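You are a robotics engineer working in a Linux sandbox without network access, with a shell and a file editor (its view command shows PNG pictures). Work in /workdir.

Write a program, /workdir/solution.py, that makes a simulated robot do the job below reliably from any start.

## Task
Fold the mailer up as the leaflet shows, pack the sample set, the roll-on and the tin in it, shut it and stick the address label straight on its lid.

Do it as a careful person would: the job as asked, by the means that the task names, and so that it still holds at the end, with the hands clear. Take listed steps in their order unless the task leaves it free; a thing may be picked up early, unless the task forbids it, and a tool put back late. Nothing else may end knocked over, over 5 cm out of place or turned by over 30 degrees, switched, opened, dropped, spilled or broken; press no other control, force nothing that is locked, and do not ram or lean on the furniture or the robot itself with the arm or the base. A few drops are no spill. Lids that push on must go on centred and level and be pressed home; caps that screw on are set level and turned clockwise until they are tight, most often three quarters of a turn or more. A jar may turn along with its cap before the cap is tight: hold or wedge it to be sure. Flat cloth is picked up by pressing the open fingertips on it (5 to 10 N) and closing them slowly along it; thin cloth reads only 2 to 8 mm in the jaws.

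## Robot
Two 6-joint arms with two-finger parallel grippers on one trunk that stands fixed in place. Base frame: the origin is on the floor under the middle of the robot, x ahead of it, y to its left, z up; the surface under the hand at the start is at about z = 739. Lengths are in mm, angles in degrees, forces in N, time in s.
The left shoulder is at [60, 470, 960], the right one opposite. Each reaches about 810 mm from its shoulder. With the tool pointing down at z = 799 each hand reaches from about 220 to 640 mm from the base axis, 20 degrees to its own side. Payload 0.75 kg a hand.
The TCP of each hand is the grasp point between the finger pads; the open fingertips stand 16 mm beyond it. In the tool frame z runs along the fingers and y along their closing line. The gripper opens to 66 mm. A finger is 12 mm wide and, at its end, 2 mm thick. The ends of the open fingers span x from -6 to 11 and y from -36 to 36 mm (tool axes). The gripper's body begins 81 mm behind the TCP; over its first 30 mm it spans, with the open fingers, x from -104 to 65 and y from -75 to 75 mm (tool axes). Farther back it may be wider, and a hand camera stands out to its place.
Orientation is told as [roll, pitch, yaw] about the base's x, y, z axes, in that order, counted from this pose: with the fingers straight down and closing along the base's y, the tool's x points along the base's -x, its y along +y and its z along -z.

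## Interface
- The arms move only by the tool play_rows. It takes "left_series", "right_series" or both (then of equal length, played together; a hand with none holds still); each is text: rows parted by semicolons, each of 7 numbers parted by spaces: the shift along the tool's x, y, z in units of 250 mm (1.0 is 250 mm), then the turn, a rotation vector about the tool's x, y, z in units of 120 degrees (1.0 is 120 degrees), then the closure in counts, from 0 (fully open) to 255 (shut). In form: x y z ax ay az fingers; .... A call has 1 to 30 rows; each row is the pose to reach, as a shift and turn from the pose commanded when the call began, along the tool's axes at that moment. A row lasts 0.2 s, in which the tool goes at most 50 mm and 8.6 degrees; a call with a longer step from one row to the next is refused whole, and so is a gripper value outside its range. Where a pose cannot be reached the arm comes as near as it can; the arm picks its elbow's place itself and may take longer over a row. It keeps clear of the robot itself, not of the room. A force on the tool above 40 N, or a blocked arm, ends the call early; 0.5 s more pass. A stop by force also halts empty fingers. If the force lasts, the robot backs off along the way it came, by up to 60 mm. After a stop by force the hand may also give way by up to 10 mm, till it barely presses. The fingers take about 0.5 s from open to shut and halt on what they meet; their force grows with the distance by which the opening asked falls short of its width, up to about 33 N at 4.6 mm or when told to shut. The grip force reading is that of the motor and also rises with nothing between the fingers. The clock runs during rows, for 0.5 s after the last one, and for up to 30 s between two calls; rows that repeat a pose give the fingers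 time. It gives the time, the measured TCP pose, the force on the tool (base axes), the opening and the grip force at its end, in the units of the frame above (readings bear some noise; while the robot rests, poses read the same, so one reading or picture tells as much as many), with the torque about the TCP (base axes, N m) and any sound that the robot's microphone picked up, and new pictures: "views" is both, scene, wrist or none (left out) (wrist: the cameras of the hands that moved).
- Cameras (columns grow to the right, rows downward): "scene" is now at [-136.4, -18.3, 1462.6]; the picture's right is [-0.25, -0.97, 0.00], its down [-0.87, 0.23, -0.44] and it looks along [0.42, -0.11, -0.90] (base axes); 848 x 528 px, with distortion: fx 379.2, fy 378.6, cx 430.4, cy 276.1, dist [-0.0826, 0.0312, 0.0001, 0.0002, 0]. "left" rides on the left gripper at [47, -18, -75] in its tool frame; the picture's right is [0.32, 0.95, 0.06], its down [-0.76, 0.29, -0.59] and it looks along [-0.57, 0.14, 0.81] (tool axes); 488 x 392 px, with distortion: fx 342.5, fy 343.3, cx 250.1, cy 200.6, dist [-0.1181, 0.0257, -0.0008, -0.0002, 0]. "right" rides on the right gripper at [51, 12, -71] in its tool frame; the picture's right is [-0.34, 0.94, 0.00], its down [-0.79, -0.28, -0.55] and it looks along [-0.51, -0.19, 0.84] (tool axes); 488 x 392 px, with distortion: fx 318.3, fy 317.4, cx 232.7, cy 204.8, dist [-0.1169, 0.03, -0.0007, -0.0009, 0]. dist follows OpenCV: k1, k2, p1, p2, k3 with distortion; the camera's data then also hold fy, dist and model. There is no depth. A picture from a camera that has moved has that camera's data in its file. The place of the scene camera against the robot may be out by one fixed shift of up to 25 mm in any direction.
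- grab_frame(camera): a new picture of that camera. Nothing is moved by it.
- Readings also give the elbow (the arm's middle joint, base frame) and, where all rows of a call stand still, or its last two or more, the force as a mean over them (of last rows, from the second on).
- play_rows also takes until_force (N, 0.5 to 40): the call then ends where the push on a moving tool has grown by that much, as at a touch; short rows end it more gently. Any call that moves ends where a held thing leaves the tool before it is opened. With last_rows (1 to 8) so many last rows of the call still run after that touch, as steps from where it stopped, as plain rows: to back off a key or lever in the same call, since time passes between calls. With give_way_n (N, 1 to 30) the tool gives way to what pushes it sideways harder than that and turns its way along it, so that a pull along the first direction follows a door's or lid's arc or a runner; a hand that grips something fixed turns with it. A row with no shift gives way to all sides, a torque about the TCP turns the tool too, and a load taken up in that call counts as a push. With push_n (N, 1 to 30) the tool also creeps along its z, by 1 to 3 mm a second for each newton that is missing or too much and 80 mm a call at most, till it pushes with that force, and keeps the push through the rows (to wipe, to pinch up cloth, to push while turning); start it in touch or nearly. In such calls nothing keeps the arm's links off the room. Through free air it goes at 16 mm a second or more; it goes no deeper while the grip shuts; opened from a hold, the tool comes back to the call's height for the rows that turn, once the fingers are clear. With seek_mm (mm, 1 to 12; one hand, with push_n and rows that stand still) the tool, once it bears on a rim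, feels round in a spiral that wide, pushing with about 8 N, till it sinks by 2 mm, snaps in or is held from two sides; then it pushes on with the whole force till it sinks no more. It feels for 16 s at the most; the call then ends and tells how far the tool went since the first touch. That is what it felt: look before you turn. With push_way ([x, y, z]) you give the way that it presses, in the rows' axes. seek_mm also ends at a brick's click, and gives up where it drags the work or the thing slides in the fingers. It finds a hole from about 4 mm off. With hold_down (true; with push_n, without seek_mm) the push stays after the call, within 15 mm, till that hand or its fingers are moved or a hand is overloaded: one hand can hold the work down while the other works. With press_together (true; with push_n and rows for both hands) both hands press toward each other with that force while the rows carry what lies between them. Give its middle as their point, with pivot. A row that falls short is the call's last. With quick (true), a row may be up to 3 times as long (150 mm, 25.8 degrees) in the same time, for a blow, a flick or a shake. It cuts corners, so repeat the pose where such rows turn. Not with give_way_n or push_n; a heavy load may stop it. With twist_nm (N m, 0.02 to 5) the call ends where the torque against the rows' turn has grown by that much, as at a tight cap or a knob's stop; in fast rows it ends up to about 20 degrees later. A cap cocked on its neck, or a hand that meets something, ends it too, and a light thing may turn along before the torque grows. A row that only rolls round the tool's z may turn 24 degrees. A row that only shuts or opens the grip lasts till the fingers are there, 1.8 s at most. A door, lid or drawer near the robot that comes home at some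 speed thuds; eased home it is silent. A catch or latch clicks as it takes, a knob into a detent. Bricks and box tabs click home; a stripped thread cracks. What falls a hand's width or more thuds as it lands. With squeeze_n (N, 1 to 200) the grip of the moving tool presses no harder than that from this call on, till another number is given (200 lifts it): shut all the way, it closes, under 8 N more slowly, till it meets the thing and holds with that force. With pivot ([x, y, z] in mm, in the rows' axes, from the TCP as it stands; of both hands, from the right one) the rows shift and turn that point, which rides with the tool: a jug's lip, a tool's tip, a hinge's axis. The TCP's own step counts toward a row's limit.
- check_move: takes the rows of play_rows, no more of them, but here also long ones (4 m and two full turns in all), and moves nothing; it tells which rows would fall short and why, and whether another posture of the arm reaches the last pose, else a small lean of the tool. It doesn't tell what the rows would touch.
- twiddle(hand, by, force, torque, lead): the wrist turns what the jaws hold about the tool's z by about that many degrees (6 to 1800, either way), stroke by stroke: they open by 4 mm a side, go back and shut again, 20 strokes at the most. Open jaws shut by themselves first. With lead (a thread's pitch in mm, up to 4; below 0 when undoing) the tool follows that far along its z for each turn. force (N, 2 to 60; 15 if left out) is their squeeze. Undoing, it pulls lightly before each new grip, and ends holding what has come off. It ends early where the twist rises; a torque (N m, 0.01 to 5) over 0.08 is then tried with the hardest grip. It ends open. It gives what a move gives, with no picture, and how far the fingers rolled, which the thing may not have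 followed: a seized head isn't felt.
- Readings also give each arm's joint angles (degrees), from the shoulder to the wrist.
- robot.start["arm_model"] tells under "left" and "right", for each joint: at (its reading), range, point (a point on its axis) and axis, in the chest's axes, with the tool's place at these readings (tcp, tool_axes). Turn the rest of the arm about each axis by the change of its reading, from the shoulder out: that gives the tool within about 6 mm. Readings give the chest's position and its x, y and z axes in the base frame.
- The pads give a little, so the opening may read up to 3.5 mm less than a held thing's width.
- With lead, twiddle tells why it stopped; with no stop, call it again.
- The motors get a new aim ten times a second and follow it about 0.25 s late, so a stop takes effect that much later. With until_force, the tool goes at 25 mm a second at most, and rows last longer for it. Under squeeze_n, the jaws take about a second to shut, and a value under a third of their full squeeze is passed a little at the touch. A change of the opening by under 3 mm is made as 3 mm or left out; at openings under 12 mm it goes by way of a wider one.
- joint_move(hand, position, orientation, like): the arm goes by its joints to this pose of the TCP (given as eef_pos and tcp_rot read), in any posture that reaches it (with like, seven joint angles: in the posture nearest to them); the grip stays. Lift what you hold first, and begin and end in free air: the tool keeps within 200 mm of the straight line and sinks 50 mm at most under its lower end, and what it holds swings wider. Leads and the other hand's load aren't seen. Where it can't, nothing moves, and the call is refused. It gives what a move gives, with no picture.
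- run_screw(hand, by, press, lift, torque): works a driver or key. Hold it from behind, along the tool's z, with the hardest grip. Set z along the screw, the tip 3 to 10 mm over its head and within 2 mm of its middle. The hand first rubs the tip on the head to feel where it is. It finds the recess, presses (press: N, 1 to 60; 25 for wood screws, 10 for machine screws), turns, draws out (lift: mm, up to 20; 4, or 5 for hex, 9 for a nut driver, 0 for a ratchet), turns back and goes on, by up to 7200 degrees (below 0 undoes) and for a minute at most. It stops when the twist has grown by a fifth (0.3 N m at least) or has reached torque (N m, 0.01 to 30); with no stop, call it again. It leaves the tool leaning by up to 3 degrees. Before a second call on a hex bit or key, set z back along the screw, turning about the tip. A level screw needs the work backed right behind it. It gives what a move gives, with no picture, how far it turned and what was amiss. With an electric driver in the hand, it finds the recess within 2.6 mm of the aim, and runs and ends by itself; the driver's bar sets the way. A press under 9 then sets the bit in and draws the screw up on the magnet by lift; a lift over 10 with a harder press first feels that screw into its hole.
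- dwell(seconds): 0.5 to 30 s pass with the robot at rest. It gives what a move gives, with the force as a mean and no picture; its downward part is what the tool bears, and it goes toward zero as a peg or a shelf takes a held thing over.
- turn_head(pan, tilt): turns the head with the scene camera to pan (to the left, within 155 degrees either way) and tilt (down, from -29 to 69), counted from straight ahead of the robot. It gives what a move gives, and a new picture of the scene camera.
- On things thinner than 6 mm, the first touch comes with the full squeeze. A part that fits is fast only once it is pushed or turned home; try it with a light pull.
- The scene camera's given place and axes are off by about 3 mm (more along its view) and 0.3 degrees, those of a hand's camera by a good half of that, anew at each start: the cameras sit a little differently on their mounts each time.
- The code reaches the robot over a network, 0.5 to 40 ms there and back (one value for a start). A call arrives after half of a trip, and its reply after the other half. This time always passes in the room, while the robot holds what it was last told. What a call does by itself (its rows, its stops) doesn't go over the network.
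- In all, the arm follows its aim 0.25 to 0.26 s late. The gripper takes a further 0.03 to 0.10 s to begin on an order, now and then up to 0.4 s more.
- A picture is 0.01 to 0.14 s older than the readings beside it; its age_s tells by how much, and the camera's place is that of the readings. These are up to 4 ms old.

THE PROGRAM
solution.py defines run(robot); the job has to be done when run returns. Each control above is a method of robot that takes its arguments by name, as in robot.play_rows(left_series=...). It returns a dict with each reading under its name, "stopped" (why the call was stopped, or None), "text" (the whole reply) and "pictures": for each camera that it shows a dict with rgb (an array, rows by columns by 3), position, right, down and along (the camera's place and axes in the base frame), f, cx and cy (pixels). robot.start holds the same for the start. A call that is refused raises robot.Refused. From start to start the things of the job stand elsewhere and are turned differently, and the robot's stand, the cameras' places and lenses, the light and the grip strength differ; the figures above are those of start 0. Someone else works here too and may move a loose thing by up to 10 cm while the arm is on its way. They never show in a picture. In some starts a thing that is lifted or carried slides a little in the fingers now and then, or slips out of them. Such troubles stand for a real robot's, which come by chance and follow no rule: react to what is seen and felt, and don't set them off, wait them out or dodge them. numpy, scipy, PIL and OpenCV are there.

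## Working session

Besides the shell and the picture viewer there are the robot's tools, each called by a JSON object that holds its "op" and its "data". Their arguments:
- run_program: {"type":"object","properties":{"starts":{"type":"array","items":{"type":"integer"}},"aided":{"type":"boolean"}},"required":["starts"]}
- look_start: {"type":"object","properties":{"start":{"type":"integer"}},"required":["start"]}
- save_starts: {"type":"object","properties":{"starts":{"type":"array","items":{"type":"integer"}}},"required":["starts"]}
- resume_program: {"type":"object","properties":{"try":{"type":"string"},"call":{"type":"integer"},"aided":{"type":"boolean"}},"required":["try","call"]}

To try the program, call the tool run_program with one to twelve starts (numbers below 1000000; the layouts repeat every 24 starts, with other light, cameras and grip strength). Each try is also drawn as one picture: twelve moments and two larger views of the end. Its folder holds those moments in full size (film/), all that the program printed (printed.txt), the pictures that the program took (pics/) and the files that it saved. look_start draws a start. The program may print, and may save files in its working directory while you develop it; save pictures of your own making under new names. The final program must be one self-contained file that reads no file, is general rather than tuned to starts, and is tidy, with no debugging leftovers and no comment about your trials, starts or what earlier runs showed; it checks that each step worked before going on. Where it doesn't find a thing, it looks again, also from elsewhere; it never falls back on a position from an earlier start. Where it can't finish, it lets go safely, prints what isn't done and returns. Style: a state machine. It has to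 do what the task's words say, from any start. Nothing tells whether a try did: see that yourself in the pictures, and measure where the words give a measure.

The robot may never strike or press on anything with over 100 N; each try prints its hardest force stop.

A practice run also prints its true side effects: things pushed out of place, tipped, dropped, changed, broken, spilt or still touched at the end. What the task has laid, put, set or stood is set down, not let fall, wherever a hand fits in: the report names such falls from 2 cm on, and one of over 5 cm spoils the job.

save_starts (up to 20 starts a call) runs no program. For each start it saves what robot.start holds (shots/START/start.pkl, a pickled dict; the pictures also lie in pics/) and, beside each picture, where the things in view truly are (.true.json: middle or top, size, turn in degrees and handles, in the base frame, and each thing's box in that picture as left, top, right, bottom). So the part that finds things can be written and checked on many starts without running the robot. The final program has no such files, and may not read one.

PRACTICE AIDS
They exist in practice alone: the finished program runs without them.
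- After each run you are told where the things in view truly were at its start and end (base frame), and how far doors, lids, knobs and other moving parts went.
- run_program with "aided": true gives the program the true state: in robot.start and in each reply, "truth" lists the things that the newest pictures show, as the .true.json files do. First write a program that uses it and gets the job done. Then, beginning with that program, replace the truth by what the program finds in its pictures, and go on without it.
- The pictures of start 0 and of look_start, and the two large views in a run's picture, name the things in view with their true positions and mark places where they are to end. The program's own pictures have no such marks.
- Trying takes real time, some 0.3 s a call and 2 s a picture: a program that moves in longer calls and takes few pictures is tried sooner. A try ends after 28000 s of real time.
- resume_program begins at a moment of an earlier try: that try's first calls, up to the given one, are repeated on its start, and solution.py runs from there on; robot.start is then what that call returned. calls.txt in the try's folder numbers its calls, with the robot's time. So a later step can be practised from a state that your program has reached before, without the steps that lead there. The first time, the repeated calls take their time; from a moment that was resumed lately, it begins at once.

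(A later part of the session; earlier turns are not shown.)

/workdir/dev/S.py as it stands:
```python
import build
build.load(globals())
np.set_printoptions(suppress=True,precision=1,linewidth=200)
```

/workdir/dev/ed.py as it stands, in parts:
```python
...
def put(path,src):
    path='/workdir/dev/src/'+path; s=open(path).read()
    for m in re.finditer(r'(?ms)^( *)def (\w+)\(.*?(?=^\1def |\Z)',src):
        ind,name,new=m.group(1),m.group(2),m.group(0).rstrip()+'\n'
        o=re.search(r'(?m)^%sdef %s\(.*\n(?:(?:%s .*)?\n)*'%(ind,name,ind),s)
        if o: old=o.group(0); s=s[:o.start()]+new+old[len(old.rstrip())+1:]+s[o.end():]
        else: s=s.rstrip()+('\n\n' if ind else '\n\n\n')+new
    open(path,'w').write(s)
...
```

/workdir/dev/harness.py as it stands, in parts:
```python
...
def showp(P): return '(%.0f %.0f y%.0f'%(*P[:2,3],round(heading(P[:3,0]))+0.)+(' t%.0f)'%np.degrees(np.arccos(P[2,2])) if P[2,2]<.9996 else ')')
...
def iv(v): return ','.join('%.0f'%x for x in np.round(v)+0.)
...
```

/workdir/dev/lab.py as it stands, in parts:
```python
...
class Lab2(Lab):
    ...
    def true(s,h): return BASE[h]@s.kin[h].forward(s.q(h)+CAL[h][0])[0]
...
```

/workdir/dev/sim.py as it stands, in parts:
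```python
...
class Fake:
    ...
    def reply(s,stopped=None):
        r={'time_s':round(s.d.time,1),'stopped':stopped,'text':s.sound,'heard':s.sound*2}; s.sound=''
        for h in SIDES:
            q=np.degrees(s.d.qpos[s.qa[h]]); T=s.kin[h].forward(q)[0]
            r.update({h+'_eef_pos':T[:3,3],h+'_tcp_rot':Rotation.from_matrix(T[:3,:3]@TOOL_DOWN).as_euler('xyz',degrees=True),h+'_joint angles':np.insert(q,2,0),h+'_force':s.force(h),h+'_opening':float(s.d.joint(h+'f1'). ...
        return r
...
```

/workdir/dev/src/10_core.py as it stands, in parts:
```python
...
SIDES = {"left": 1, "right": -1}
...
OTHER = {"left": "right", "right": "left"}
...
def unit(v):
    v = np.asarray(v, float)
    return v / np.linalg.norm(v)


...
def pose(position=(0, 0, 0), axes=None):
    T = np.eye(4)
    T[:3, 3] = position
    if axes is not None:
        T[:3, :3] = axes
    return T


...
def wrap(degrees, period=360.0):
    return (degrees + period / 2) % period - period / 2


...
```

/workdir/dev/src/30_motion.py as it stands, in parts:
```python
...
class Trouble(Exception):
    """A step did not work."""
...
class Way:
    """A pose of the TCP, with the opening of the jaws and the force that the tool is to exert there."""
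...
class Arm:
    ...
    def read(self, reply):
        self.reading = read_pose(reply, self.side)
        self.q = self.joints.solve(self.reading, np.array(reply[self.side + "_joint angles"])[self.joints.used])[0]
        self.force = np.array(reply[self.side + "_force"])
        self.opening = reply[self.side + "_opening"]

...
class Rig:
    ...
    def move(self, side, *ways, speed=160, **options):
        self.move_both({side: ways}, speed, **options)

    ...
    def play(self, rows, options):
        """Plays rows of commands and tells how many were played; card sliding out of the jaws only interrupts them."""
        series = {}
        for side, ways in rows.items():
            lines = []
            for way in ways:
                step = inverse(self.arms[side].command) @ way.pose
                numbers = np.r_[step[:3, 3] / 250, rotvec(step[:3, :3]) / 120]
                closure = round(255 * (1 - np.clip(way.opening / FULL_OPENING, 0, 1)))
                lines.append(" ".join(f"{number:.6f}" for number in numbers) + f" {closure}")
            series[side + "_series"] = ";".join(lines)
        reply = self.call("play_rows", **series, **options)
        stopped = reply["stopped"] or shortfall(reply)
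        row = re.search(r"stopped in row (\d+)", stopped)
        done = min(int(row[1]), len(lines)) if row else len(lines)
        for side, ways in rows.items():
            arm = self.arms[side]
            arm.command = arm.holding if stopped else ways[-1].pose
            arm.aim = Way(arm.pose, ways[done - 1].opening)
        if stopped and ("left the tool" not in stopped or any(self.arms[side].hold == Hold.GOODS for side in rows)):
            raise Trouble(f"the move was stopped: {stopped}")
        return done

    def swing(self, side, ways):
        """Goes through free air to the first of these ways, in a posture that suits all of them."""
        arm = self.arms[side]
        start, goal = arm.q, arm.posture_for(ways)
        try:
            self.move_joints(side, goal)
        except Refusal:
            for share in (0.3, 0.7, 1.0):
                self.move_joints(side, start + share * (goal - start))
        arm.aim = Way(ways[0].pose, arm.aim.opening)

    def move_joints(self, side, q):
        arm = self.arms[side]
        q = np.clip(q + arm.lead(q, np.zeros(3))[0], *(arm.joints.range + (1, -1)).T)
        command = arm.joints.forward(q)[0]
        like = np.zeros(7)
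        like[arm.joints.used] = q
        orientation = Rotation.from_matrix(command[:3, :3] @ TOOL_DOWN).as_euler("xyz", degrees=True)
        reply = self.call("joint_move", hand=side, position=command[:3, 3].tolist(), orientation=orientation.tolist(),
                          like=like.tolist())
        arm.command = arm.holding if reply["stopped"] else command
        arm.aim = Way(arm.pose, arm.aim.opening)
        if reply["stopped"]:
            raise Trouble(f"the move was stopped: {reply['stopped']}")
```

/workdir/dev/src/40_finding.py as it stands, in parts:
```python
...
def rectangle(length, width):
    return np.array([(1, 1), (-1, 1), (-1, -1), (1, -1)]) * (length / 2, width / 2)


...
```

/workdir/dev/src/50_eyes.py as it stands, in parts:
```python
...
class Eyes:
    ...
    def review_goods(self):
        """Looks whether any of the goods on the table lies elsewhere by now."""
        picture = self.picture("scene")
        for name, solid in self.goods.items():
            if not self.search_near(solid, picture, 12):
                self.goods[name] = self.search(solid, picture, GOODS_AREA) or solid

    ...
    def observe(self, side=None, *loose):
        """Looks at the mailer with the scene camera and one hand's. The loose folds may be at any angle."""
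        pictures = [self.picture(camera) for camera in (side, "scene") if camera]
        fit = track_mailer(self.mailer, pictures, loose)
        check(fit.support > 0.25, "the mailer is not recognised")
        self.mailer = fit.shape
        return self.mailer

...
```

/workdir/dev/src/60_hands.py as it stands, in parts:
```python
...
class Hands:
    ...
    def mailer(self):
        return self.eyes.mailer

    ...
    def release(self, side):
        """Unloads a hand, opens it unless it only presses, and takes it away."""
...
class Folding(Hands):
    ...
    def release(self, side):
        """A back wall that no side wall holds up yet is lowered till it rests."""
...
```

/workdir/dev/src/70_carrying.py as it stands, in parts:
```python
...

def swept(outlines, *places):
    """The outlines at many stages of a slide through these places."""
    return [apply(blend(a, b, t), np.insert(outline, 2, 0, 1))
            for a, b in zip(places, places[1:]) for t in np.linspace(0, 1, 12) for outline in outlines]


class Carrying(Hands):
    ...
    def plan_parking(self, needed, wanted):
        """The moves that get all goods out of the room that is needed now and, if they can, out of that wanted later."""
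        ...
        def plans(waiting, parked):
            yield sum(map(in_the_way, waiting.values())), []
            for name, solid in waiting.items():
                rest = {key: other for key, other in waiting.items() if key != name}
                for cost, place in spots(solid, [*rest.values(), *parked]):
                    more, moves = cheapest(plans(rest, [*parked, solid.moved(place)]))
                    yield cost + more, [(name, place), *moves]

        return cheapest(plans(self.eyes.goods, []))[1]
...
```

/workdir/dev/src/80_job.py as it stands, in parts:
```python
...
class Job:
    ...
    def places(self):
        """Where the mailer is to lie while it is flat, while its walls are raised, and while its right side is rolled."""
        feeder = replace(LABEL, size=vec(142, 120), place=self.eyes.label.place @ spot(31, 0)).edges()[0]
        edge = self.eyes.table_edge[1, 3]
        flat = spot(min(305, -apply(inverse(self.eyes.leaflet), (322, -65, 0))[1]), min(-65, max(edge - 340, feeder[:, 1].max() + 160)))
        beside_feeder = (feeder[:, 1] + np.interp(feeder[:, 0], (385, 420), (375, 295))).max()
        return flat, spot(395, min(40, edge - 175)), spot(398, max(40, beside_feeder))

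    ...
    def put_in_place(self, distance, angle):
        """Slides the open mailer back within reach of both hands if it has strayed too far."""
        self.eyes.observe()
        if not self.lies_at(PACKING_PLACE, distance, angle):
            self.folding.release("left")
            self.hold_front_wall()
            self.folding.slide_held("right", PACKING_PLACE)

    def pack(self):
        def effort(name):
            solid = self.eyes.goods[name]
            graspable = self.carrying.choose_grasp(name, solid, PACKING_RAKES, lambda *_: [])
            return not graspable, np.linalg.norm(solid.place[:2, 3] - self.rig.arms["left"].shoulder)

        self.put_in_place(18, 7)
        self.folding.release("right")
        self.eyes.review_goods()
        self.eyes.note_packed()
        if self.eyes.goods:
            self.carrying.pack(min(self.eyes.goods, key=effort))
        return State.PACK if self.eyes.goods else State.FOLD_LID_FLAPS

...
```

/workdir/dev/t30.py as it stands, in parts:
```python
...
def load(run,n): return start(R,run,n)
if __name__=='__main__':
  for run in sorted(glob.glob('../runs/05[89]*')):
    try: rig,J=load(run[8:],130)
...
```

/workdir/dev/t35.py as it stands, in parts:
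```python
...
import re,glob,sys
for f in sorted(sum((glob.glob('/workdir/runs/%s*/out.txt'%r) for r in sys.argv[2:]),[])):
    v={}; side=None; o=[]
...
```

```bash
cd /workdir && cat dev/exp.py; grep -H "left tool" runs/06[34]*/out.txt | sed -E 's/runs\///; s/\/out.txt//' | awk '{print $1,$2,$4}' | column -c 200 | head -30; grep -n -A14 "left tool" runs/064_start49/out.txt | cut -c1-200 | tail -50
```

```text
import S; S.TRIES=3; TEyes.cheat=False
rig,J=start(robot); J.run(); print('\nEND',J.state)
222:  322 502s drag:127 (398 56 y1) low:0 row:90 rwt:99 riw:12 rfe:94 rbe:90 (left tool)
223-  323 504s drag:127 (385 -9 y-1) lbe:10 rwt:100 riw:16 rfe:92 [L lag 5,2,-1 F -3,7,10 o2] [R lag 3,0,6 F 4,6,8 o25]
224-  324 505s bear_down:305 lbe:11 rfe:91 [L lag 0,0,0 F 1,0,15 o2]
225-  325 507s roll_side:420 fw:88 riw:60 rfe:90 [R lag -3,5,-1 F -2,-2,9 o16]
226-# 326 roll_side:422 (385 -9 y-1) lbe:11 rwt:100 riw:60 ERR 0,-1,0 lbe-7 rwt-10
227-  327 510s latch_side:431 (385 -10 y-1) fw:87 bw:89 rwt:99 riw:58 [R lag 2,-2,-2 F -4,-6,4 o36]
228-  328 512s latch_side:432 (385 -9 y-1) lbe:12 rwt:71 riw:109 [R lag -1,1,-4 F 8,10,-5 o8]
229-  329 516s latch_side:433 
230-  330 517s latch_side:434 (386 -10 y0) lbe:10 rwt:69 [R lag -1,0,-1 F 1,1,-4 o16]
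231-  331 519s latch_side:437 rwt:71 riw:110 [R lag 0,-1,-1 F 6,8,1 o9]
232-  332 520s latch_side:439 rwt:82 riw:98 {'heard': 'click, click'} [R lag 0,0,-5 F 2,4,20 o10]
233-  333 521s latch_side:439  [R lag -2,0,-14 F 6,10,16 o9]
234-  334 522s latch_side:440 fw:88 riw:97 [R lag 1,2,0 F -1,-1,-2 o17]
235-  335 528s seat_side:445 rwt:94 riw:86 [R lag -2,0,-4 F 2,-3,21 o57]
236-  336 532s seat_side:446 
--
282:  396 663s roll_side:415 (387 -16 y0) low:88 liw:81 lfe:89 lbe:89 (left tool) [L lag -1,1,-5 F 1,-2,1 o22]
283-  397 665s roll_side:420 (385 -15 y1) low:89 lwt:94 liw:70 lfe:90 lbe:90 [L lag -4,0,-6 F -4,5,5 o17]
284-# 398 roll_side:422 (385 -15 y1) liw:70 rwt:94 riw:85 ERR 1,0,-1 liw-5 rwt-8 riw+9
285-  399 668s latch_side:431 (388 -17 y0) lwt:85 liw:71 [L lag 0,-2,-1 F -4,6,4 o38]
286-  400 670s latch_side:432 (386 -14 y0) low:90 lwt:70 liw:110 [L lag -2,1,-4 F 4,-7,-1 o8]
287-  401 674s latch_side:433 
288-  402 676s latch_side:434 lwt:69 liw:109 [L lag 0,1,-2 F 0,0,-3 o16]
289-  403 677s latch_side:437 (385 -14 y0) lwt:70 liw:110 [L lag 0,1,-1 F 6,-9,0 o8]
290-  404 678s latch_side:439 (384 -14 y1) lwt:80 liw:100 {'heard': 'click, click'} [L lag -2,1,-5 F 0,-4,18 o9]
291-  405 679s latch_side:439 (384 -13 y1) [L lag -2,0,-8 F 5,-8,19 o9]
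292-  406 680s latch_side:440 (384 -14 y1) liw:99 [L lag 1,-3,3 F -1,2,-2 o17]
293-  407 686s seat_side:445 (384 -14 y0) lwt:94 liw:86 [L lag -3,-1,-5 F 1,2,22 o58]
294-  408 690s seat_side:446 
295-  409 693s seat_side:449 lwt:93 [L lag -1,-2,1 F 0,1,-4 o58]
296-# 412 seat_side:449 (384 -14 y0) low:90 lwt:93 liw:86 rwt:94 riw:85 ERR 0,-1,0 lwt-7 liw+8 rwt-8 riw+9bash: column: command not found
```

```bash
cd /workdir && grep -H "left tool" runs/06[34]*/out.txt | sed -E 's/runs\///; s/\/out.txt//' | awk '{printf "%s %s %s; ", $1,$2,$4}'; echo; dev/show 064_start49 412 425 220; grep -n "^396\|^ *396" runs/064_start49/calls.txt | cut -c1-600
```

```text
063_start24: 321 roll_side:413; 063_start24: 395 roll_side:413; 063_start25: 405 roll_side:413; 063_start26: 346 roll_side:413; 063_start27: 342 roll_side:413; 063_start29: 367 roll_side:413; 063_start29: 373 latch_side:430; 063_start29: 442 roll_side:413; 063_start30: 321 roll_side:413; 063_start30: 403 roll_side:413; 063_start4: 321 roll_side:413; 063_start9: 325 roll_side:413; 063_start9: 328 roll_side:418; 063_start9: 399 roll_side:413; 064_start31: 319 roll_side:415; 064_start32: 321 roll_side:415; 064_start32: 395 roll_side:415; 064_start33: 391 roll_side:415; 064_start34: 322 drag:127; 064_start48: 321 roll_side:415; 064_start48: 395 roll_side:415; 064_start49: 322 drag:127; 064_start49: 396 roll_side:415; 064_start54: 319 bear_down:305; 
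# 412 seat_side:449 (384 -14 y0) low:90 lwt:93 liw:86 rwt:94 riw:85 ERR 0,-1,0 lwt-7 liw+8 rwt-8 riw+9
  413 697s seat_side:449  [L lag 0,0,-4 F 5,-2,0 o58]
## 413 697s PACK 
# 414 put_in_place:195 (384 -14 y0) liw:86 rwt:94 riw:85 ERR 0,-1,0 liw+8 rwt-8 riw+9
  415 698s release:104 (397 -4 y1) bw:90 lid:0 [R lag 10,8,25 F 0,0,-4 o18]
  416 701s release:107  [R lag 4,3,14 F 4,3,0 o18]
  417 702s release:107  [R lag 3,-3,15 F 0,1,-2 o18]
# 418_scene sample set (533 319 y-55) ERR 0,2,-1
# 418_scene roll-on (550 190 y-55) ERR 2,0,0
# 418_scene tin (229 225 y0) ERR 2,0,0
  419 707s come_over:109  q 28,20,87,14,101,25
  420 709s come_over:110  [L lag -1,-1,0 F -3,3,2 o64]
# 422_left tin (227 225 y0) ERR 0,0,0
  423 711s pick_up:171  [L lag -3,0,1 F 1,0,2 o64]
  424 712s pick_up:172  [L lag -4,2,-1 F -2,2,4 o64]
  425 713s pick_up:174 tin(227,224,8 y-37 t0) [L lag -1,0,-1 F -3,2,0 o51]
396:396 662.6 s play_rows
```

```bash
cd /workdir/dev && cat t30.py | head -30; grep -H "STOPPED" ../runs/0*/out.txt | sed -E 's/..\/runs\///; s/\/out.txt//' | sed -E 's/^([^ ]+) +([0-9]+) [0-9]+s ([^ ]+).*STOPPED/\1 \2 \3/' | cut -c1-120 | tail -40
```

```text
from harness import *
import glob
class R: start={}
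def load(run,n): return start(R,run,n)
if __name__=='__main__':
  for run in sorted(glob.glob('../runs/05[89]*')):
    try: rig,J=load(run[8:],130)
    except EOFError: continue
    print(run[8:],[a.offsets.round(1) for a in rig.arms.values()])
  rig,J=load('059_start2',326); H=J.folding
  for a in rig.arms.values(): a.offsets=np.zeros(6)
  for side,pl in (('right',(398,40)),('right',(398,110)),('right',(385,-10)),('left',(385,-10))):
    J.eyes.mailer=J.eyes.mailer.moved(spot(*pl)); s=SIDES[side]
    W=[H.side_finger(side,1,*k) for k in ((260,8,25,0),(225,36,42,0),(135,83,60,35),(86,86,69,58),(86,70,35,20),(90,60,15,10),(90,54,0,10),(90,12,0,10),(90,140,0,10))]; W.append(H.station(side,W[-1]))
    for seed in ((-150,-50,20),(30,50,-160)): qs(rig.arms[side],W,seed)
004_start0:STOPPED stopped in row 1 (left hand): the force on the tool passed its limit at 40 N (the readings are from a
005_start0:STOPPED stopped in row 4 (right hand): the force on the tool passed its limit at 40 N (the readings are from 
026_start0:134 247s raise_side:242 (393 28 7 y11.0 t4) bw:74 lbe:-4 row:-1 rfe:10 STOPPED stopped in row 7 (right hand):
027_start0:134 255s raise_side:242  STOPPED stopped in row 7 (right hand): the force on the tool passed its limit at 49 
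035_start0:168 304s roll_side:256 row:87 rwt:74 riw:70 rbe:89 STOPPED stopped in row 4 (right hand): the held thing left
036_start0:178 309s roll_side:256 row:88 rwt:76 riw:69 STOPPED stopped in row 2 (right hand): the held thing left the to
036_start0:180 310s roll_side:256 rwt:74 riw:77 STOPPED stopped in row 2 (right hand): the held thing left the tool; the
036_start0:182 312s roll_side:256 (396 98 0 y-1.0 t0) row:89 rwt:72 riw:88 STOPPED stopped in row 2 (right hand): the he
036_start0:184 313s roll_side:256 (395 98 0 y-1.0 t0) rwt:74 riw:87 rbe:90 STOPPED stopped in row 2 (right hand): the he
036_start0:186 315s roll_side:256 (395 97 0 y-1.0 t0) rwt:79 riw:90 STOPPED stopped in row 2 (right hand): the held thin
036_start0:188 317s roll_side:256 rwt:77 riw:94 rfe:90 STOPPED stopped in row 2 (right hand): the held thing left the to
039_start0:240 395s <module>:8 (394 -36 1 y2.0 t1) STOPPED stopped in row 1 (left hand): the force on the tool changed b
054_start9: 462 roll_side:354 stopped in row 28 (left hand): the force on the tool passed its limit at 40 N (the reading
054_start9: 488 release:88 stopped in row 4 (right hand): the arm was blocked (hand on the other arm); the commanded  [R
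058_start1: 283 latch_side:379 stopped in row 8 (right hand): the force on the tool passed its limit at 47 N (the readin
058_start3: 306 latch_side:379 stopped in row 8 (right hand): the force on the tool passed its limit at 41 N (the readin
058_start5: 297 latch_side:379 stopped in row 8 (right hand): the force on the tool passed its limit at 44 N (the readin
058_start8: 298 latch_side:379 stopped in row 8 (right hand): the force on the tool passed its limit at 45 N (the readin
```

```bash
cd /workdir/dev && cat > t37.py <<'EOF'
from harness import *
def states(run):
    o={}
    with open(f'/workdir/runs/{run}/states.pkl','rb') as g:
        while True:
            try: d=pickle.load(g)
            except EOFError: return o
            except Exception as e: print('err',e); return o
            o[d['n']]=d
for run,n,h in (('058_start1',283,'left'),('058_start3',306,'left'),('058_start5',297,'left'),('058_start8',298,'left'),('064_start49',396,'right'),('064_start48',321,'left'),('064_start48',395,'right'),('064_start32',321,'left')):
    S_=states(run); o=run+' '+h
    for k in range(n-1,n+4):
        if k in S_: a=S_[k]['arms'][h]; o+=' | %d F %s z%.1f'%(k,iv(a.force),a.pose[2,3])
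    print(o)
EOF
python3 t37.py; grep -h -m1 -o "stopped in row.\{0,400\}" ../runs/036_start0/out.txt ../runs/004_start0/out.txt | head -3
```

```text
058_start1 left | 282 F -1,4,11 z63.3 | 283 F 0,3,0 z63.1 | 284 F 0,6,0 z63.3 | 285 F -1,2,2 z63.5 | 286 F -1,1,2 z63.5
058_start3 left | 305 F -3,6,12 z63.7 | 306 F -3,4,3 z63.7 | 307 F -2,5,2 z63.6 | 308 F -2,2,2 z64.0 | 309 F -2,3,1 z64.0
058_start5 left | 296 F -2,5,11 z63.2 | 297 F -2,5,2 z63.1 | 298 F -1,4,1 z63.0 | 299 F 0,1,1 z63.5 | 300 F -1,3,1 z63.5
058_start8 left | 297 F 0,3,10 z61.9 | 298 F -2,4,2 z61.8 | 299 F -3,4,2 z61.5 | 300 F -2,2,2 z61.8 | 301 F -2,2,2 z61.8
064_start49 right | 395 F -3,-7,20 z59.0 | 396 F -1,-1,4 z58.9 | 397 F 0,1,1 z58.9 | 398 F 0,1,1 z58.9 | 399 F 0,-1,0 z58.9
064_start48 left | 320 F 2,2,8 z66.5 | 321 F 0,1,0 z66.4 | 322 F -4,4,4 z70.7 | 323 F 0,-4,3 z67.5 | 324 F 0,0,6 z66.4
064_start48 right | 394 F -2,-6,19 z60.4 | 395 F 0,-2,3 z60.7 | 396 F 1,2,0 z61.0 | 397 F 1,2,0 z61.0 | 398 F 0,-2,1 z60.7
064_start32 left | 320 F 3,0,7 z66.4 | 321 F -1,1,2 z66.5 | 322 F -3,2,4 z72.6 | 323 F -6,2,5 z69.9 | 324 F -4,2,4 z66.2
stopped in row 2 (right hand): the held thing left the tool; the commanded pose is now the measured one [R lag 4,-2,-2 F -2,-3,5 o30] -> 88 76 69
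stopped in row 1 (left hand): the force on the tool passed its limit at 40 N (the readings are from after the stop); the commanded pose is now the measured one
```

```bash
cd /workdir/dev && cat ed.py | head -30; cat > e_.py <<'EOF'
import re
def sub(f,a,b):
    p='/workdir/dev/src/'+f; t=open(p).read(); assert t.count(a)==1,(f,t.count(a),a); open(p,'w').write(t.replace(a,b))
sub('30_motion.py','''            arm.aim = Way(arm.pose, ways[done - 1].opening)
        if stopped and (''','''            arm.aim = Way(arm.pose, ways[done - 1].opening)
        if reply["stopped"]:
            self.press_again(SIDES.keys() - rows.keys())
        if stopped and (''')
sub('30_motion.py','''    def swing(self, side, ways):''','''    def press_again(self, sides):
        """A stop also slackens an arm that was at rest, which then has to take up its push anew."""
        for side in sides:
            arm = self.arms[side]
            arm.command = arm.holding
            if arm.aim.push.any():
                self.move(side, arm.aim)

    def swing(self, side, ways):''')
sub('30_motion.py','''        if reply["stopped"]:
            raise Trouble(f"the move was stopped: {reply['stopped']}")''','''        if reply["stopped"]:
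            self.press_again([OTHER[side]])
            raise Trouble(f"the move was stopped: {reply['stopped']}")''')
sub('80_job.py','''        self.put_in_place(18, 7)
        self.folding.release("right")
        self.eyes.review_goods()''','''        self.put_in_place(18, 7)
        if self.rig.arms["right"].hold:
            self.folding.release("right")
            self.eyes.observe()
        self.eyes.review_goods()''')
EOF
python3 e_.py; cat src/50_eyes.py; grep -n "OTHER\|def cheapest" src/10_core.py; ./show 064_start35 60 140 | grep -v "come_over\|pick_up\|leave" | head -60
```

```text
# helper: replace a def (function or method) in a source file by name, or append to the last class
import re,textwrap
def put(path,src):
    path='/workdir/dev/src/'+path; s=open(path).read()
    for m in re.finditer(r'(?ms)^( *)def (\w+)\(.*?(?=^\1def |\Z)',src):
        ind,name,new=m.group(1),m.group(2),m.group(0).rstrip()+'\n'
        o=re.search(r'(?m)^%sdef %s\(.*\n(?:(?:%s .*)?\n)*'%(ind,name,ind),s)
        if o: old=o.group(0); s=s[:o.start()]+new+old[len(old.rstrip())+1:]+s[o.end():]
        else: s=s.rstrip()+('\n\n' if ind else '\n\n\n')+new
    open(path,'w').write(s)
def drop(path,*names):
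    path='/workdir/dev/src/'+path; s=open(path).read()
    for n in names:
        s,k=re.subn(r'(?m)^( *)def %s\(.*\n(?:(?:\1 .*)?\n)*'%n,'',s); assert k==1,n
    open(path,'w').write(s)
def sub(path,*pairs):
    path='/workdir/dev/src/'+path; s=open(path).read()
    for a,b in zip(pairs[::2],pairs[1::2]): assert a in s,a; s=s.replace(a,b)
    open(path,'w').write(s)
# ---------------------------------------------------------------- keeping track of things

GOODS_AREA = Grid((200, -280), (680, 440), 2.5)
LABEL_AREA = Grid((270, -620), (670, -170), 2.5)
HEAD_POSES = ((0, 55), (-12, 60), (12, 50))
LOOKOUTS = ((330, 440), (430, 300), (360, 130))
# The left hand's spin, lean and heading of lean, the point of the blank that its camera looks at, and the distance.
CALIBRATION_VIEWS = (
    (0, 28, 90, 60, 130, 300), (0, 0, 0, 120, 110, 230), (0, 52, 90, 90, 90, 270), (-45, 45, 70, 150, 100, 240),
    (-90, 50, 90, 60, 110, 240), (-90, 20, 60, 120, 110, 200), (-90, 0, 0, 60, 150, 200), (90, 25, 90, 60, 60, 260),
    (180, 25, 90, 20, 160, 220), (180, 50, 90, 40, 100, 260), (180, 25, 180, 120, 110, 240))


def aloft(side, axes, x=340, y=300):
    return Way(pose((x, SIDES[side] * y, 240), axes), FULL_OPENING)


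class Eyes:
    """What the cameras have shown of the mailer, the goods, the label and the table."""

    def __init__(self, rig):
        self.rig = rig
        self.scene = pose((0, 0, -ROUGH_TABLE_HEIGHT))
        self.mailer = Mailer(spot(320, 0))
        self.goods, self.packed = {}, {}
        self.label = self.table_edge = self.leaflet = None

    def picture(self, camera):
        arm = self.rig.arms.get(camera)
        if arm:
            self.rig.wait(0.5)
        picture = Picture(self.rig.call("grab_frame", camera=camera)["pictures"][camera])
        picture.T = arm.pose @ arm.camera if arm else self.scene @ picture.T
        return picture

    def clear_view(self, side):
        self.rig.swing(side, [aloft(side, attitude(), 330, 440)])

    def find_blank(self):
        """Finds the flat mailer, and by it where the scene camera is over the table."""
        for pan, tilt in HEAD_POSES:
            self.rig.call("turn_head", pan=pan, tilt=tilt)
            picture = self.picture("scene")
            given = picture.T
            blank = match_outline(Mailer(spot(320, 0)), picture, range(-60, 61, 4), 320)
            fit = fit_camera(picture, blank, [20, 20, 20, 0.25, 0.25, 0.25, 4], (8, 6, 4, 3, 2, 2))
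            if fit.support > 0.5:
                self.scene = picture.T @ inverse(given) @ self.scene
                self.mailer = blank.moved(blank.place @ spot(0, 0, fit.values[6]))
                return
        raise Trouble("the flat mailer is not seen")

    def sight_blank(self, side):
        """Looks at the blank from many postures of an arm. Gives the joint angles and camera poses."""
        arm, s, sights = self.rig.arms[side], SIDES[side], []
        for spin, lean, toward, u, v, distance in CALIBRATION_VIEWS:
            axes = attitude(s * spin, lean, s * toward)
            position = apply(self.mailer.place, (u, s * v, 0)) - axes @ (distance * vec(-sin(21), 0, cos(21)) + arm.camera[:3, 3])
            least_height = LABEL.height + 45 - (hand_points(FULL_OPENING) @ axes[2]).min()
            way = Way(pose(np.maximum(position, (290, -999, least_height)), axes), FULL_OPENING)
            try:
                if arm.room(arm.q, [arm.aim, way]) < 5:
                    self.rig.move(side, aloft(side, arm.aim.pose[:3, :3]))
                    self.rig.swing(side, [aloft(side, axes), way])
                self.rig.move(side, way)
            except Trouble:
                continue
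            picture = self.picture(side)
            aim_camera(picture, self.mailer)
            for reaches in ((20, 14, 10, 6), (5, 4, 3)):
                fit = fit_camera(picture, self.mailer, [20, 20, 20, 4, 4, 4], reaches)
            if fit.support > 0.45:
                sights.append((arm.q, picture.T, fit.information))
        self.rig.move(side, aloft(side, arm.aim.pose[:3, :3]))
        self.clear_view(side)
        return sights

    def calibrate_arms(self):
        """Measures both arms against the blank, then lays the table's frame as near to the base frame as they allow."""
        arms = self.rig.arms.values()
        for arm in arms:
            sights = self.sight_blank(arm.side)
            check(len(sights) >= 6 and calibrate(arm, sights) < 0.8, f"the {arm.side} camera's views of the blank do not agree")
        shift = spot(*-np.mean([apply(arm.footing, (350, 0, ROUGH_TABLE_HEIGHT))[:2] - (350, 0) for arm in arms], 0))
        self.scene, self.mailer = shift @ self.scene, self.mailer.moved(shift @ self.mailer.place)
        for arm in arms:
            arm.footing, arm.aim = shift @ arm.footing, arm.aim.carried(shift)
        measured = self.mailer.place
        check(gap(self.observe().place, measured)[0] < 3, "the blank has moved while the arms were measured against it")

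    def search(self, solid, picture, grid, count=4):
        """The best fit of a solid within a part of the table, if it is good enough."""
        fits = [fit_solid(candidate, picture) for candidate in solid_candidates(solid, picture, grid, count)]
        best = max(fits, key=lambda fit: fit.support)
        return best.shape if best.support > 0.52 else None

    def search_near(self, solid, picture, reach):
        """Finds a solid near where it is thought to be, and keeps it the same way round."""
        middle, yaw = solid.place[:2, 3], heading(solid.place[:3, 0])
        found = self.search(solid, picture, Grid(middle - reach, middle + reach + 1, 2))
        if not found:
            return None
        return found.moved(spot(*found.place[:2, 3], yaw + (not solid.round) * wrap(heading(found.place[:3, 0]) - yaw, 180)))

    def seek(self, name, solid, grid, side):
        """Finds a solid with the scene camera. Failing that, a free hand goes from place to place and both cameras look."""
        def pictures():
            yield self.picture("scene")
            for lookout in LOOKOUTS:
                self.rig.swing(side, [aloft(side, attitude(), *lookout)])
                yield from map(self.picture, ("scene", side))

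        found = next(filter(None, (self.search(solid, picture, grid) for picture in pictures())), None)
        check(found, f"the {name} is not seen")
        return found

    def survey_table(self):
        self.goods = {name: self.seek(name, solid, GOODS_AREA, "left") for name, solid in GOODS.items()}
        self.label = self.seek("label", LABEL, LABEL_AREA, "right")
        picture = self.picture("scene")
        x, y, _ = np.concatenate([*self.mailer.corners(), *(solid.corners() for solid in self.goods.values())]).max(0)
        edge, clarity = find_line(picture, (450, 0), 0, 400, (y - 20, 500))
        self.table_edge = edge if clarity > 0.19 else spot(450, y + 10)
        foot, clarity = find_line(picture, (0, -40), -90, 300, (x - 20, 740))
        self.leaflet = foot if clarity > 0.19 else spot(x + 15, 0, -90)

    def review_goods(self):
        """Looks whether any of the goods on the table lies elsewhere by now."""
        picture = self.picture("scene")
        for name, solid in self.goods.items():
            if not self.search_near(solid, picture, 12):
                self.goods[name] = self.search(solid, picture, GOODS_AREA) or solid

    def note_packed(self):
        """What has slipped from the fingers into the mailer counts as packed."""
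        for name, solid in list(self.goods.items()):
            place = inverse(self.mailer.place) @ solid.place
            if np.all(np.abs(place[:2, 3]) < (56, 86)):
                self.packed[name] = self.goods.pop(name).moved(place)

    def look_inside(self):
        """Measures with the left hand's camera where the packed goods lie on the mailer's floor."""
        place = self.observe("left").place
        picture = self.picture("left")
        picture.T = pose((0, 0, -CARD)) @ picture.T
        for name, solid in self.packed.items():
            found = self.search_near(solid.moved(place @ solid.place), picture, 25)
            self.packed[name] = found.moved(inverse(place) @ found.place) if found else solid

    def expect(self, folds):
        self.mailer = self.mailer.folded(folds)

    def observe(self, side=None, *loose):
        """Looks at the mailer with the scene camera and one hand's. The loose folds may be at any angle."""
        pictures = [self.picture(camera) for camera in (side, "scene") if camera]
        fit = track_mailer(self.mailer, pictures, loose)
        check(fit.support > 0.25, "the mailer is not recognised")
        self.mailer = fit.shape
        return self.mailer

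    def obstacles(self):
        """Boxes (frame, low and high corner) round the robot's deck, the leaflet, the mailer's panels and the goods."""
        boxes = {"deck": (self.rig.arms["left"].footing, (0, -600, 0), DECK_CORNER),
                 "leaflet": (self.leaflet @ pose(axes=turn("x", -20)), (-600, 0, -50), (600, 200, 400))}
        for frame, (name, panel) in zip(self.mailer.frames, PANELS.items()):
            boxes[name] = (frame, (*panel.outline.min(0), 0), (*panel.outline.max(0), CARD))
        for name, solid in self.goods.items():
            boxes[name] = (solid.place, (*5 - solid.size / 2, 0), (*solid.size / 2 - 5, solid.height))
        return boxes
17:OTHER = {"left": "right", "right": "left"}
104:def cheapest(options):
# 79 measure:81 (295 -204 y22)  ERR 0,0,1 
## 79 118s SURVEY 
# 080_scene sample set (496 36 y-91) ERR -1,1,1
# 081_scene roll-on (365 106 y-44) ERR 0,1,1
# 082_scene tin (513 154 y0) ERR -2,2,0
# 083_scene address label (570 -423 y-4) ERR 2,1,0
## 84 118s LAY_OUT 
# 85 lay_out:90 (295 -204 y22)  ERR 0,0,1 
# 086_scene sample set (496 36 y-91) ERR -1,1,1
# 086_scene roll-on (365 106 y-44) ERR 0,1,1
# 086_scene tin (513 154 y0) ERR -2,1,0
# 090_left tin (513 154 y0) ERR -2,1,0
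  95 134s carry:185 tin(515,154,44 y42 t0) [L lag 0,0,3 F -1,1,-5 o48]
  96 135s carry:185 tin(473,158,40 y42 t1) [L lag 1,1,1 F 6,-4,-3 o48]
  97 136s carry:185 tin(474,159,42 y44 t0) [L lag 1,2,2 F 6,-4,-4 o48]
  98 136s carry:185 tin(473,158,42 y47 t0) [L lag 1,1,2 F 6,-3,-4 o48]
  99 138s carry:185 tin(538,162,40 y46 t0) [L lag 2,2,0 F -7,4,0 o48]
  100 139s carry:185 tin(539,161,18 y47 t0) [L lag 3,2,0 F -2,2,2 o48]
  101 140s carry:185 tin(537,160,8 y47 t0) [L lag 1,1,-1 F -2,1,3 o48]
  102 141s carry:195  [L lag 1,0,-2 F 2,-2,2 o53]
  103 142s park:206 tin(536,160,8 y48 t0) [L lag 4,0,5 F 6,-4,-3 o66]
# 105_left tin (534 161 y0) ERR -2,2,0
  106 144s park:208  [L lag 2,-1,4 F 6,-3,-2 o66]
  107 146s park:208  [L lag -1,1,2 F 5,-3,0 o66]
## 107 146s LAY_OUT 
# 108 lay_out:90 (295 -204 y22)  ERR 0,0,1 
# 109_scene sample set (497 36 y-90) ERR -1,1,2
# 109_scene roll-on (365 106 y-44) ERR 0,1,1
# 109_scene tin (534 161 y0) ERR -2,1,0
# 113_left tin (534 161 y0) ERR -2,2,0
  118 158s carry:185 tin(536,161,44 y47 t0) [L lag -1,1,4 F 3,-2,-4 o48]
  119 159s carry:185 tin(472,160,42 y47 t0) [L lag 0,0,3 F 7,-4,-3 o48]
  120 160s carry:185 tin(473,160,42 y47 t1) [L lag 0,0,2 F 5,-4,-2 o48]
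  121 161s carry:185 tin(471,160,42 y47 t0) [L lag -1,0,2 F -1,0,-1 o48]
  122 162s carry:185 tin(536,163,40 y47 t0) [L lag 0,3,0 F -7,4,0 o48]
  123 163s carry:185 tin(536,162,14 y48 t0) [L lag 0,3,-4 F -6,4,2 o48]
  124 164s carry:185 tin(538,159,8 y48 t0) [L lag 2,0,1 F -6,4,3 o48]
  125 165s carry:195 tin(539,159,8 y48 t0) [L lag 3,-1,1 F -1,1,2 o53]
  126 166s park:206  [L lag 3,-1,3 F 6,-5,-2 o66]
# 128_left tin (537 161 y0) ERR -2,2,0
  129 168s park:208  [L lag 1,-2,5 F 7,-3,-2 o66]
  130 170s park:208  [L lag 1,1,3 F 4,-3,-1 o66]
## 130 170s LAY_OUT 
# 131 lay_out:90 (295 -204 y22)  ERR 0,0,1 
# 132_scene sample set (497 36 y-91) ERR -1,1,1
# 132_scene roll-on (365 106 y-44) ERR 0,1,1
# 132_scene tin (536 161 y0) ERR -3,2,0
# 136_left tin (537 161 y0) ERR -2,2,0
```

```bash
cd /workdir/dev && cat > e_.py <<'EOF'
from ed import *
sub('70_carrying.py','''                    yield cost + more, [(name, place), *moves]
''','''                    yield cost + more, moves if lies_about(solid, place) else [(name, place), *moves]
''','''def swept(outlines, *places):''','''def lies_about(solid, place):
    """Whether a solid lies as near to a place as it could be put."""
    distance, angle = gap(solid.place, place)
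    return distance < 10 and (solid.round or abs(wrap(angle, 180)) < 12)


def swept(outlines, *places):''')
EOF
python3 e_.py; cat t32b.py; cat t36.py; ls ../runs/064_start35 | head -20; ls ../runs/064_start35/film | head -3
```

```text
# kinematic dry run of parking and packing, with clearance along all rows
from t32 import *
class Dry(Rig):
    def call(s,*a,**k): pass
    def swing(s,side,ways): a=s.arms[side]; a.q=a.posture_for(ways); a.aim=Way(ways[0].pose,a.aim.opening); a.command=a.holding
    def move_both(s,paths,speed=160,**k):
        for side,ws in in_rows(paths,{h:s.arms[h].aim for h in paths},speed).items():
            a=s.arms[side]; ob=s.J.eyes.obstacles(); by=caller(('30_motion','t32b'))
            for w in ws:
                q,m=a.angles_for(w.pose,a.q); check(m<2,'no reach '+by); a.q=q; s.t+=.2; s.tc+=.2*(a.hold==Hold.GOODS)
                for n,(F_,lo,hi) in ob.items():
                    if n in GOODS or s.J.eyes.mailer.folds['back wall']<45 and n in PANELS or n=='floor': continue
                    p=apply(inverse(F_)@w.pose,hand_points(max(w.opening,a.opening*(a.hold==Hold.GOODS)))); d=np.linalg.norm(p-np.clip(p,lo,hi),axis=1).min()
                    if d<s.near.get((by,short(n)),6): s.near[by,short(n)]=d
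            a.aim=ws[-1]; a.opening=ws[-1].opening or s.w
def dry(k,offs=None,moved=None):
    J=setup(k); rig=J.rig; rig.__class__=Dry; rig.J=J; rig.near={}; rig.t=rig.tc=0; rig.w=0; e=J.eyes; C=J.carrying; del C.park
    if offs is not None: rig.arms['left'].offsets=offs
    def look(n): rig.w=e.goods[n].size[1]; J.log.append(n[0]+showp(e.goods[n].place)); return e.goods[n]
    C.look_closely=look; e.look_inside=lambda:None; J.folding.release=lambda s:None; dn=C.draw_nearer
    C.draw_nearer=lambda n,*a:(J.log.append('DRAW '+n[0]+showp(e.goods[n].place)),dn(n,*a))[1]
    try:
        for i in range(12):
            if J.lay_out()!=State.LAY_OUT: break
        e.mailer=Mailer(PACKING_PLACE).folded(BOX); J.log.append('PACK')
        if moved: moved(e)
        while J.pack()==State.PACK: pass
    except Trouble as t: J.log.append('TROUBLE %s'%t)
    print(k,'%.0fs carry %.0fs'%(rig.t,rig.tc),*(l for l in J.log if V or l[0].isupper()),*('%s/%s=%.0f'%(*k,d) for k,d in rig.near.items()),flush=True)
V=len(sys.argv)>2
if __name__=='__main__':
    for k in eval(sys.argv[1]): dry(k,vec(-1,0,0,2,2,0))
# dry run with goods moved at random before packing
from t32b import *
import t32b
rng=np.random.default_rng(int(sys.argv[1]))
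def mover(e):
    n=rng.choice(list(e.goods)); g=e.goods[n]
    room=room_around([e.mailer.corners()[0]]+[o.corners() for k,o in e.goods.items() if k!=n])
    while True:
        d,a=rng.uniform(40,100),rng.uniform(0,360); h=g.moved(spot(d*cos(a),d*sin(a))@g.place@spot(0,0,rng.uniform(-30,30))); c=h.corners()
        if c[:,0].min()>192 and room[TABLE.cover([c])>0].min()>4 and apply(inverse(e.table_edge),c)[:,1].max()<0 and apply(inverse(e.leaflet),c)[:,1].max()<-15: break
    e.goods[n]=h; e.rig.J.log.append('MOVED %s%s'%(n[0],showp(h.place)))
V=t32b.V=False
import io,contextlib
for k in range(12):
    b=io.StringIO(); t=time.time()
    with contextlib.redirect_stdout(b): dry(k,vec(-1,0,0,2,2,0),mover)
    s=b.getvalue(); print(k,'%.0fs'%(time.time()-t),re.sub(r' \S+=\d+','',s[s.index('MOVED'):]).strip(),*re.findall(r'\S+=[01]\b',s),flush=True)
built.py
calls.txt
exp.py
film
film.png
k_004_scene.pkl
k_007_left.pkl
k_011_left.pkl
k_014_left.pkl
k_017_left.pkl
k_020_left.pkl
k_023_left.pkl
k_026_left.pkl
k_031_left.pkl
k_034_left.pkl
k_039_left.pkl
k_044_right.pkl
k_047_right.pkl
k_050_right.pkl
k_053_right.pkl
00_0s.png
01_76s.png
02_119s.png
```

```bash
cd /workdir/dev && cat > t38.py <<'EOF'
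from t30 import *
for n in (84,107,130):
    rig,J=load('064_start35',n); e=J.eyes
    flat,*later=J.places(); blank=[p.outline for p in PANELS.values()]
    low=[rectangle(225,330)-(17,0),rectangle(120,500)]
    wanted=swept(blank+[rectangle(70,400)+(95,0)],flat,flat)+swept(low,flat,*later,LEFT_SIDE_PLACE)
    m=J.carrying.plan_parking(swept(blank,e.mailer.place,flat),wanted)
    print(n,showp(flat),showp(e.table_edge),showp(e.leaflet),[(k,showp(g.place)) for k,g in e.goods.items()],'->',[(k,showp(p)) for k,p in m])
EOF
python3 t38.py
```

```text
84 (305 -124 y0) (464 216 y-4) (666 -89 y-94) [('sample set', '(496 36 y-91)'), ('roll-on', '(365 106 y-44)'), ('tin', '(513 154 y0)')] -> [('tin', '(534 160 y125)'), ('sample set', '(606 172 y125)'), ('roll-on', '(546 72 y125)')]
107 (305 -124 y0) (464 216 y-4) (666 -89 y-94) [('sample set', '(496 36 y-91)'), ('roll-on', '(365 106 y-44)'), ('tin', '(534 161 y125)')] -> [('sample set', '(606 172 y125)'), ('roll-on', '(546 72 y125)')]
130 (305 -124 y0) (464 216 y-4) (666 -89 y-94) [('sample set', '(496 36 y-91)'), ('roll-on', '(365 106 y-44)'), ('tin', '(537 161 y125)')] -> [('sample set', '(606 172 y125)'), ('roll-on', '(546 72 y125)')]
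```

View /workdir/runs/064_start35/film/02_119s.png

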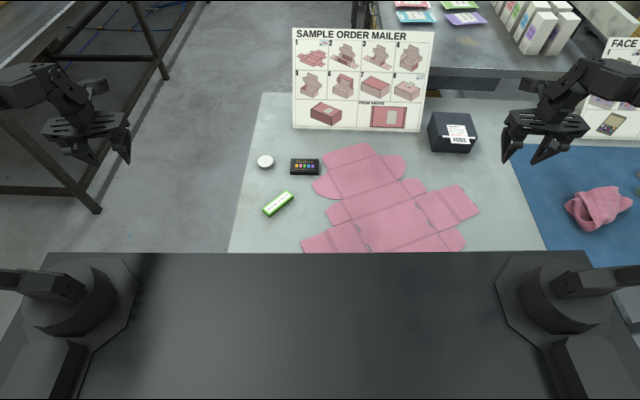

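```bash
cd /workdir/dev && ls ../shots | head -30 | tr '\n' ' '; ls ../shots/0 ../shots/0/pics; ls ../pics | head -40 | tr '\n' ' '; cat > t39.py <<'EOF'
import pickle,glob,cv2,numpy as np
from harness import *
# find wrist picture that looks most at the leaflet
best=[]
for f in glob.glob('../runs/06[34]*/k_0[0-7]*_[lr]*.pkl'):
    d=pickle.load(open(f,'rb')); T=d['T']
    t=[v for k,v in d['truth'].items() if 'leaflet' in k]
    if not t: continue
    c=np.array(t[0]['centre'])-(0,0,d['tz']); v=c-T[:3,3]
    best.append((-(unit(v)@T[:,2][:3]),np.linalg.norm(v),f))
best.sort(); print(best[:5]); print(list(d['truth']))
EOF
python3 t39.py
```

```text
0 1 10 11 2 24 25 26 27 28 29 3 30 31 32 33 34 35 4 5 6 7 8 9 ../shots/0:
pics
start.pkl

../shots/0/pics:
000_left.json
000_left.png
000_left.true.json
000_right.json
000_right.png
000_right.true.json
000_scene.json
000_scene.png
000_scene.true.json
d_001_scene.png d_002_left.png d_003_left.png d_004_left.png d_005_left.png d_006_left.png d_007_left.png d_008_scene.png d_009_right.png d_010_right.png d_011_right.png d_012_right.png d_013_right.png d_014_right.png d_015_scene.png m.png [(np.float64(-0.9385761166508774), np.float64(531.1480999835969), '../runs/064_start48/k_055_right.pkl'), (np.float64(-0.9196238863764343), np.float64(325.2153001852216), '../runs/063_start29/k_055_right.pkl'), (np.float64(-0.8870551119061469), np.float64(606.841670867792), '../runs/064_start48/k_052_right.pkl'), (np.float64(-0.8869105790157991), np.float64(508.4130761235321), '../runs/063_start24/k_055_right.pkl'), (np.float64(-0.8618171200479441), np.float64(303.0101943382276), '../runs/063_start24/k_016_left.pkl')]
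['mailer', 'sample set', 'mailer inside', 'roll-on', 'tin', 'address label', 'mailer back wall', 'mailer right back ear', 'mailer lid', 'mailer left inner wall', 'mailer left front ear', 'mailer right lid wing', 'mailer left wall top', 'mailer left outer wall', 'mailer right outer wall', 'mailer left back ear', 'mailer left lid wing', 'mailer tuck flap', 'mailer front wall', 'face cloth', 'label feeder']
```

```bash
cd /workdir/dev && cat > t39.py <<'EOF'
import pickle,cv2,numpy as np
ims=[]
for f in ('../runs/063_start29/k_055_right.pkl','../runs/063_start24/k_016_left.pkl'):
    d=pickle.load(open(f,'rb')); ims.append(cv2.resize(cv2.imdecode(d['pic']['rgb'],1),None,fx=1.8,fy=1.8,interpolation=cv2.INTER_CUBIC)[...,::-1])
cv2.imwrite('../pics/m.png',np.hstack(ims))
ims=[]
for k in (1,5,27,35):
    im=cv2.imread('../shots/%d/pics/000_scene.png'%k); import json
    t=[x for x in (lambda j:j if isinstance(j,list) else j.get('things',j.get('truth')))(json.load(open('../shots/%d/pics/000_scene.true.json'%k))) if 'leaflet' in x['name']]
    print(t)
EOF
python3 t39.py
```

```text
[]
[]
[]
[]
```

View /workdir/pics/m.png

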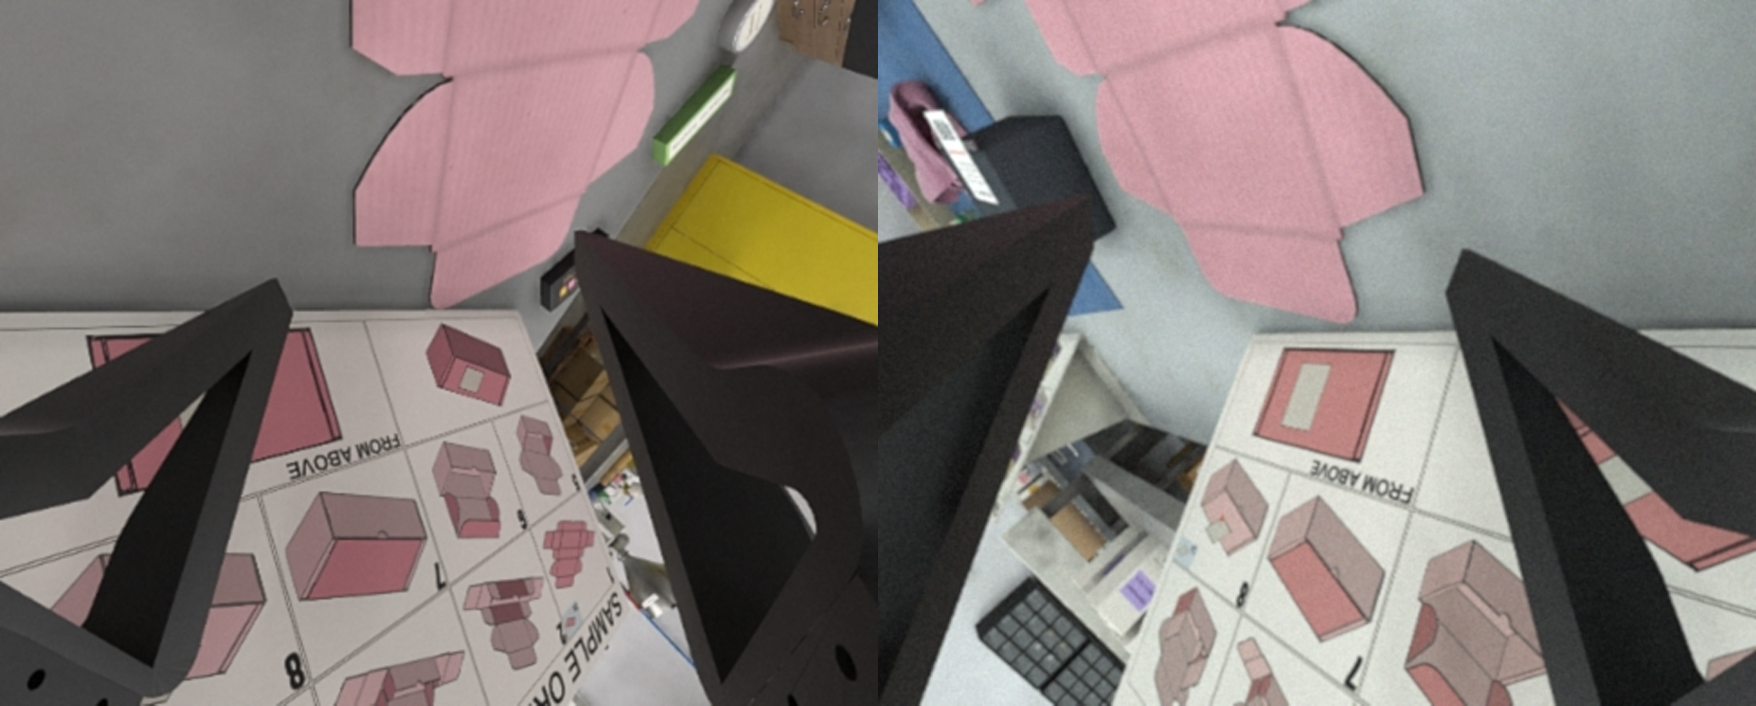

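```bash
cd /workdir/dev && ls ../runs | head -12 | tr '\n' ' '; ls ../runs/001*/pics ../runs/002*/pics | head -40 | tr '\n' ' '; cat > t39.py <<'EOF'
import cv2,numpy as np,pickle,glob
ims=[]
for r in ('064_start35','063_start29','063_start24'):
    f=sorted(glob.glob('../runs/%s/k_08*_scene.pkl'%r))[0]
    d=pickle.load(open(f,'rb')); im=cv2.imdecode(d['pic']['rgb'],1)[...,::-1]
    ims.append(im[20:200,250:620])
cv2.imwrite('../pics/m.png',cv2.resize(ims[0][10:160,130:330],None,fx=6,fy=6,interpolation=cv2.INTER_CUBIC))
EOF
python3 t39.py
```

```text
002_start0 003_start0 004_start0 005_start0 006_start0 007_start0 008_start0 009_start0 010_start0 011_start0 012_start0 013_start0 ../runs/002_start0/pics: 000_left.json 000_left.png 000_right.json 000_right.png 000_scene.json 000_scene.png 001_scene.json 001_scene.png 002_right.json 002_right.png 002_scene.json 002_scene.png 006_left.json 006_left.png ls: cannot access '../runs/001*/pics': No such file or directory
```

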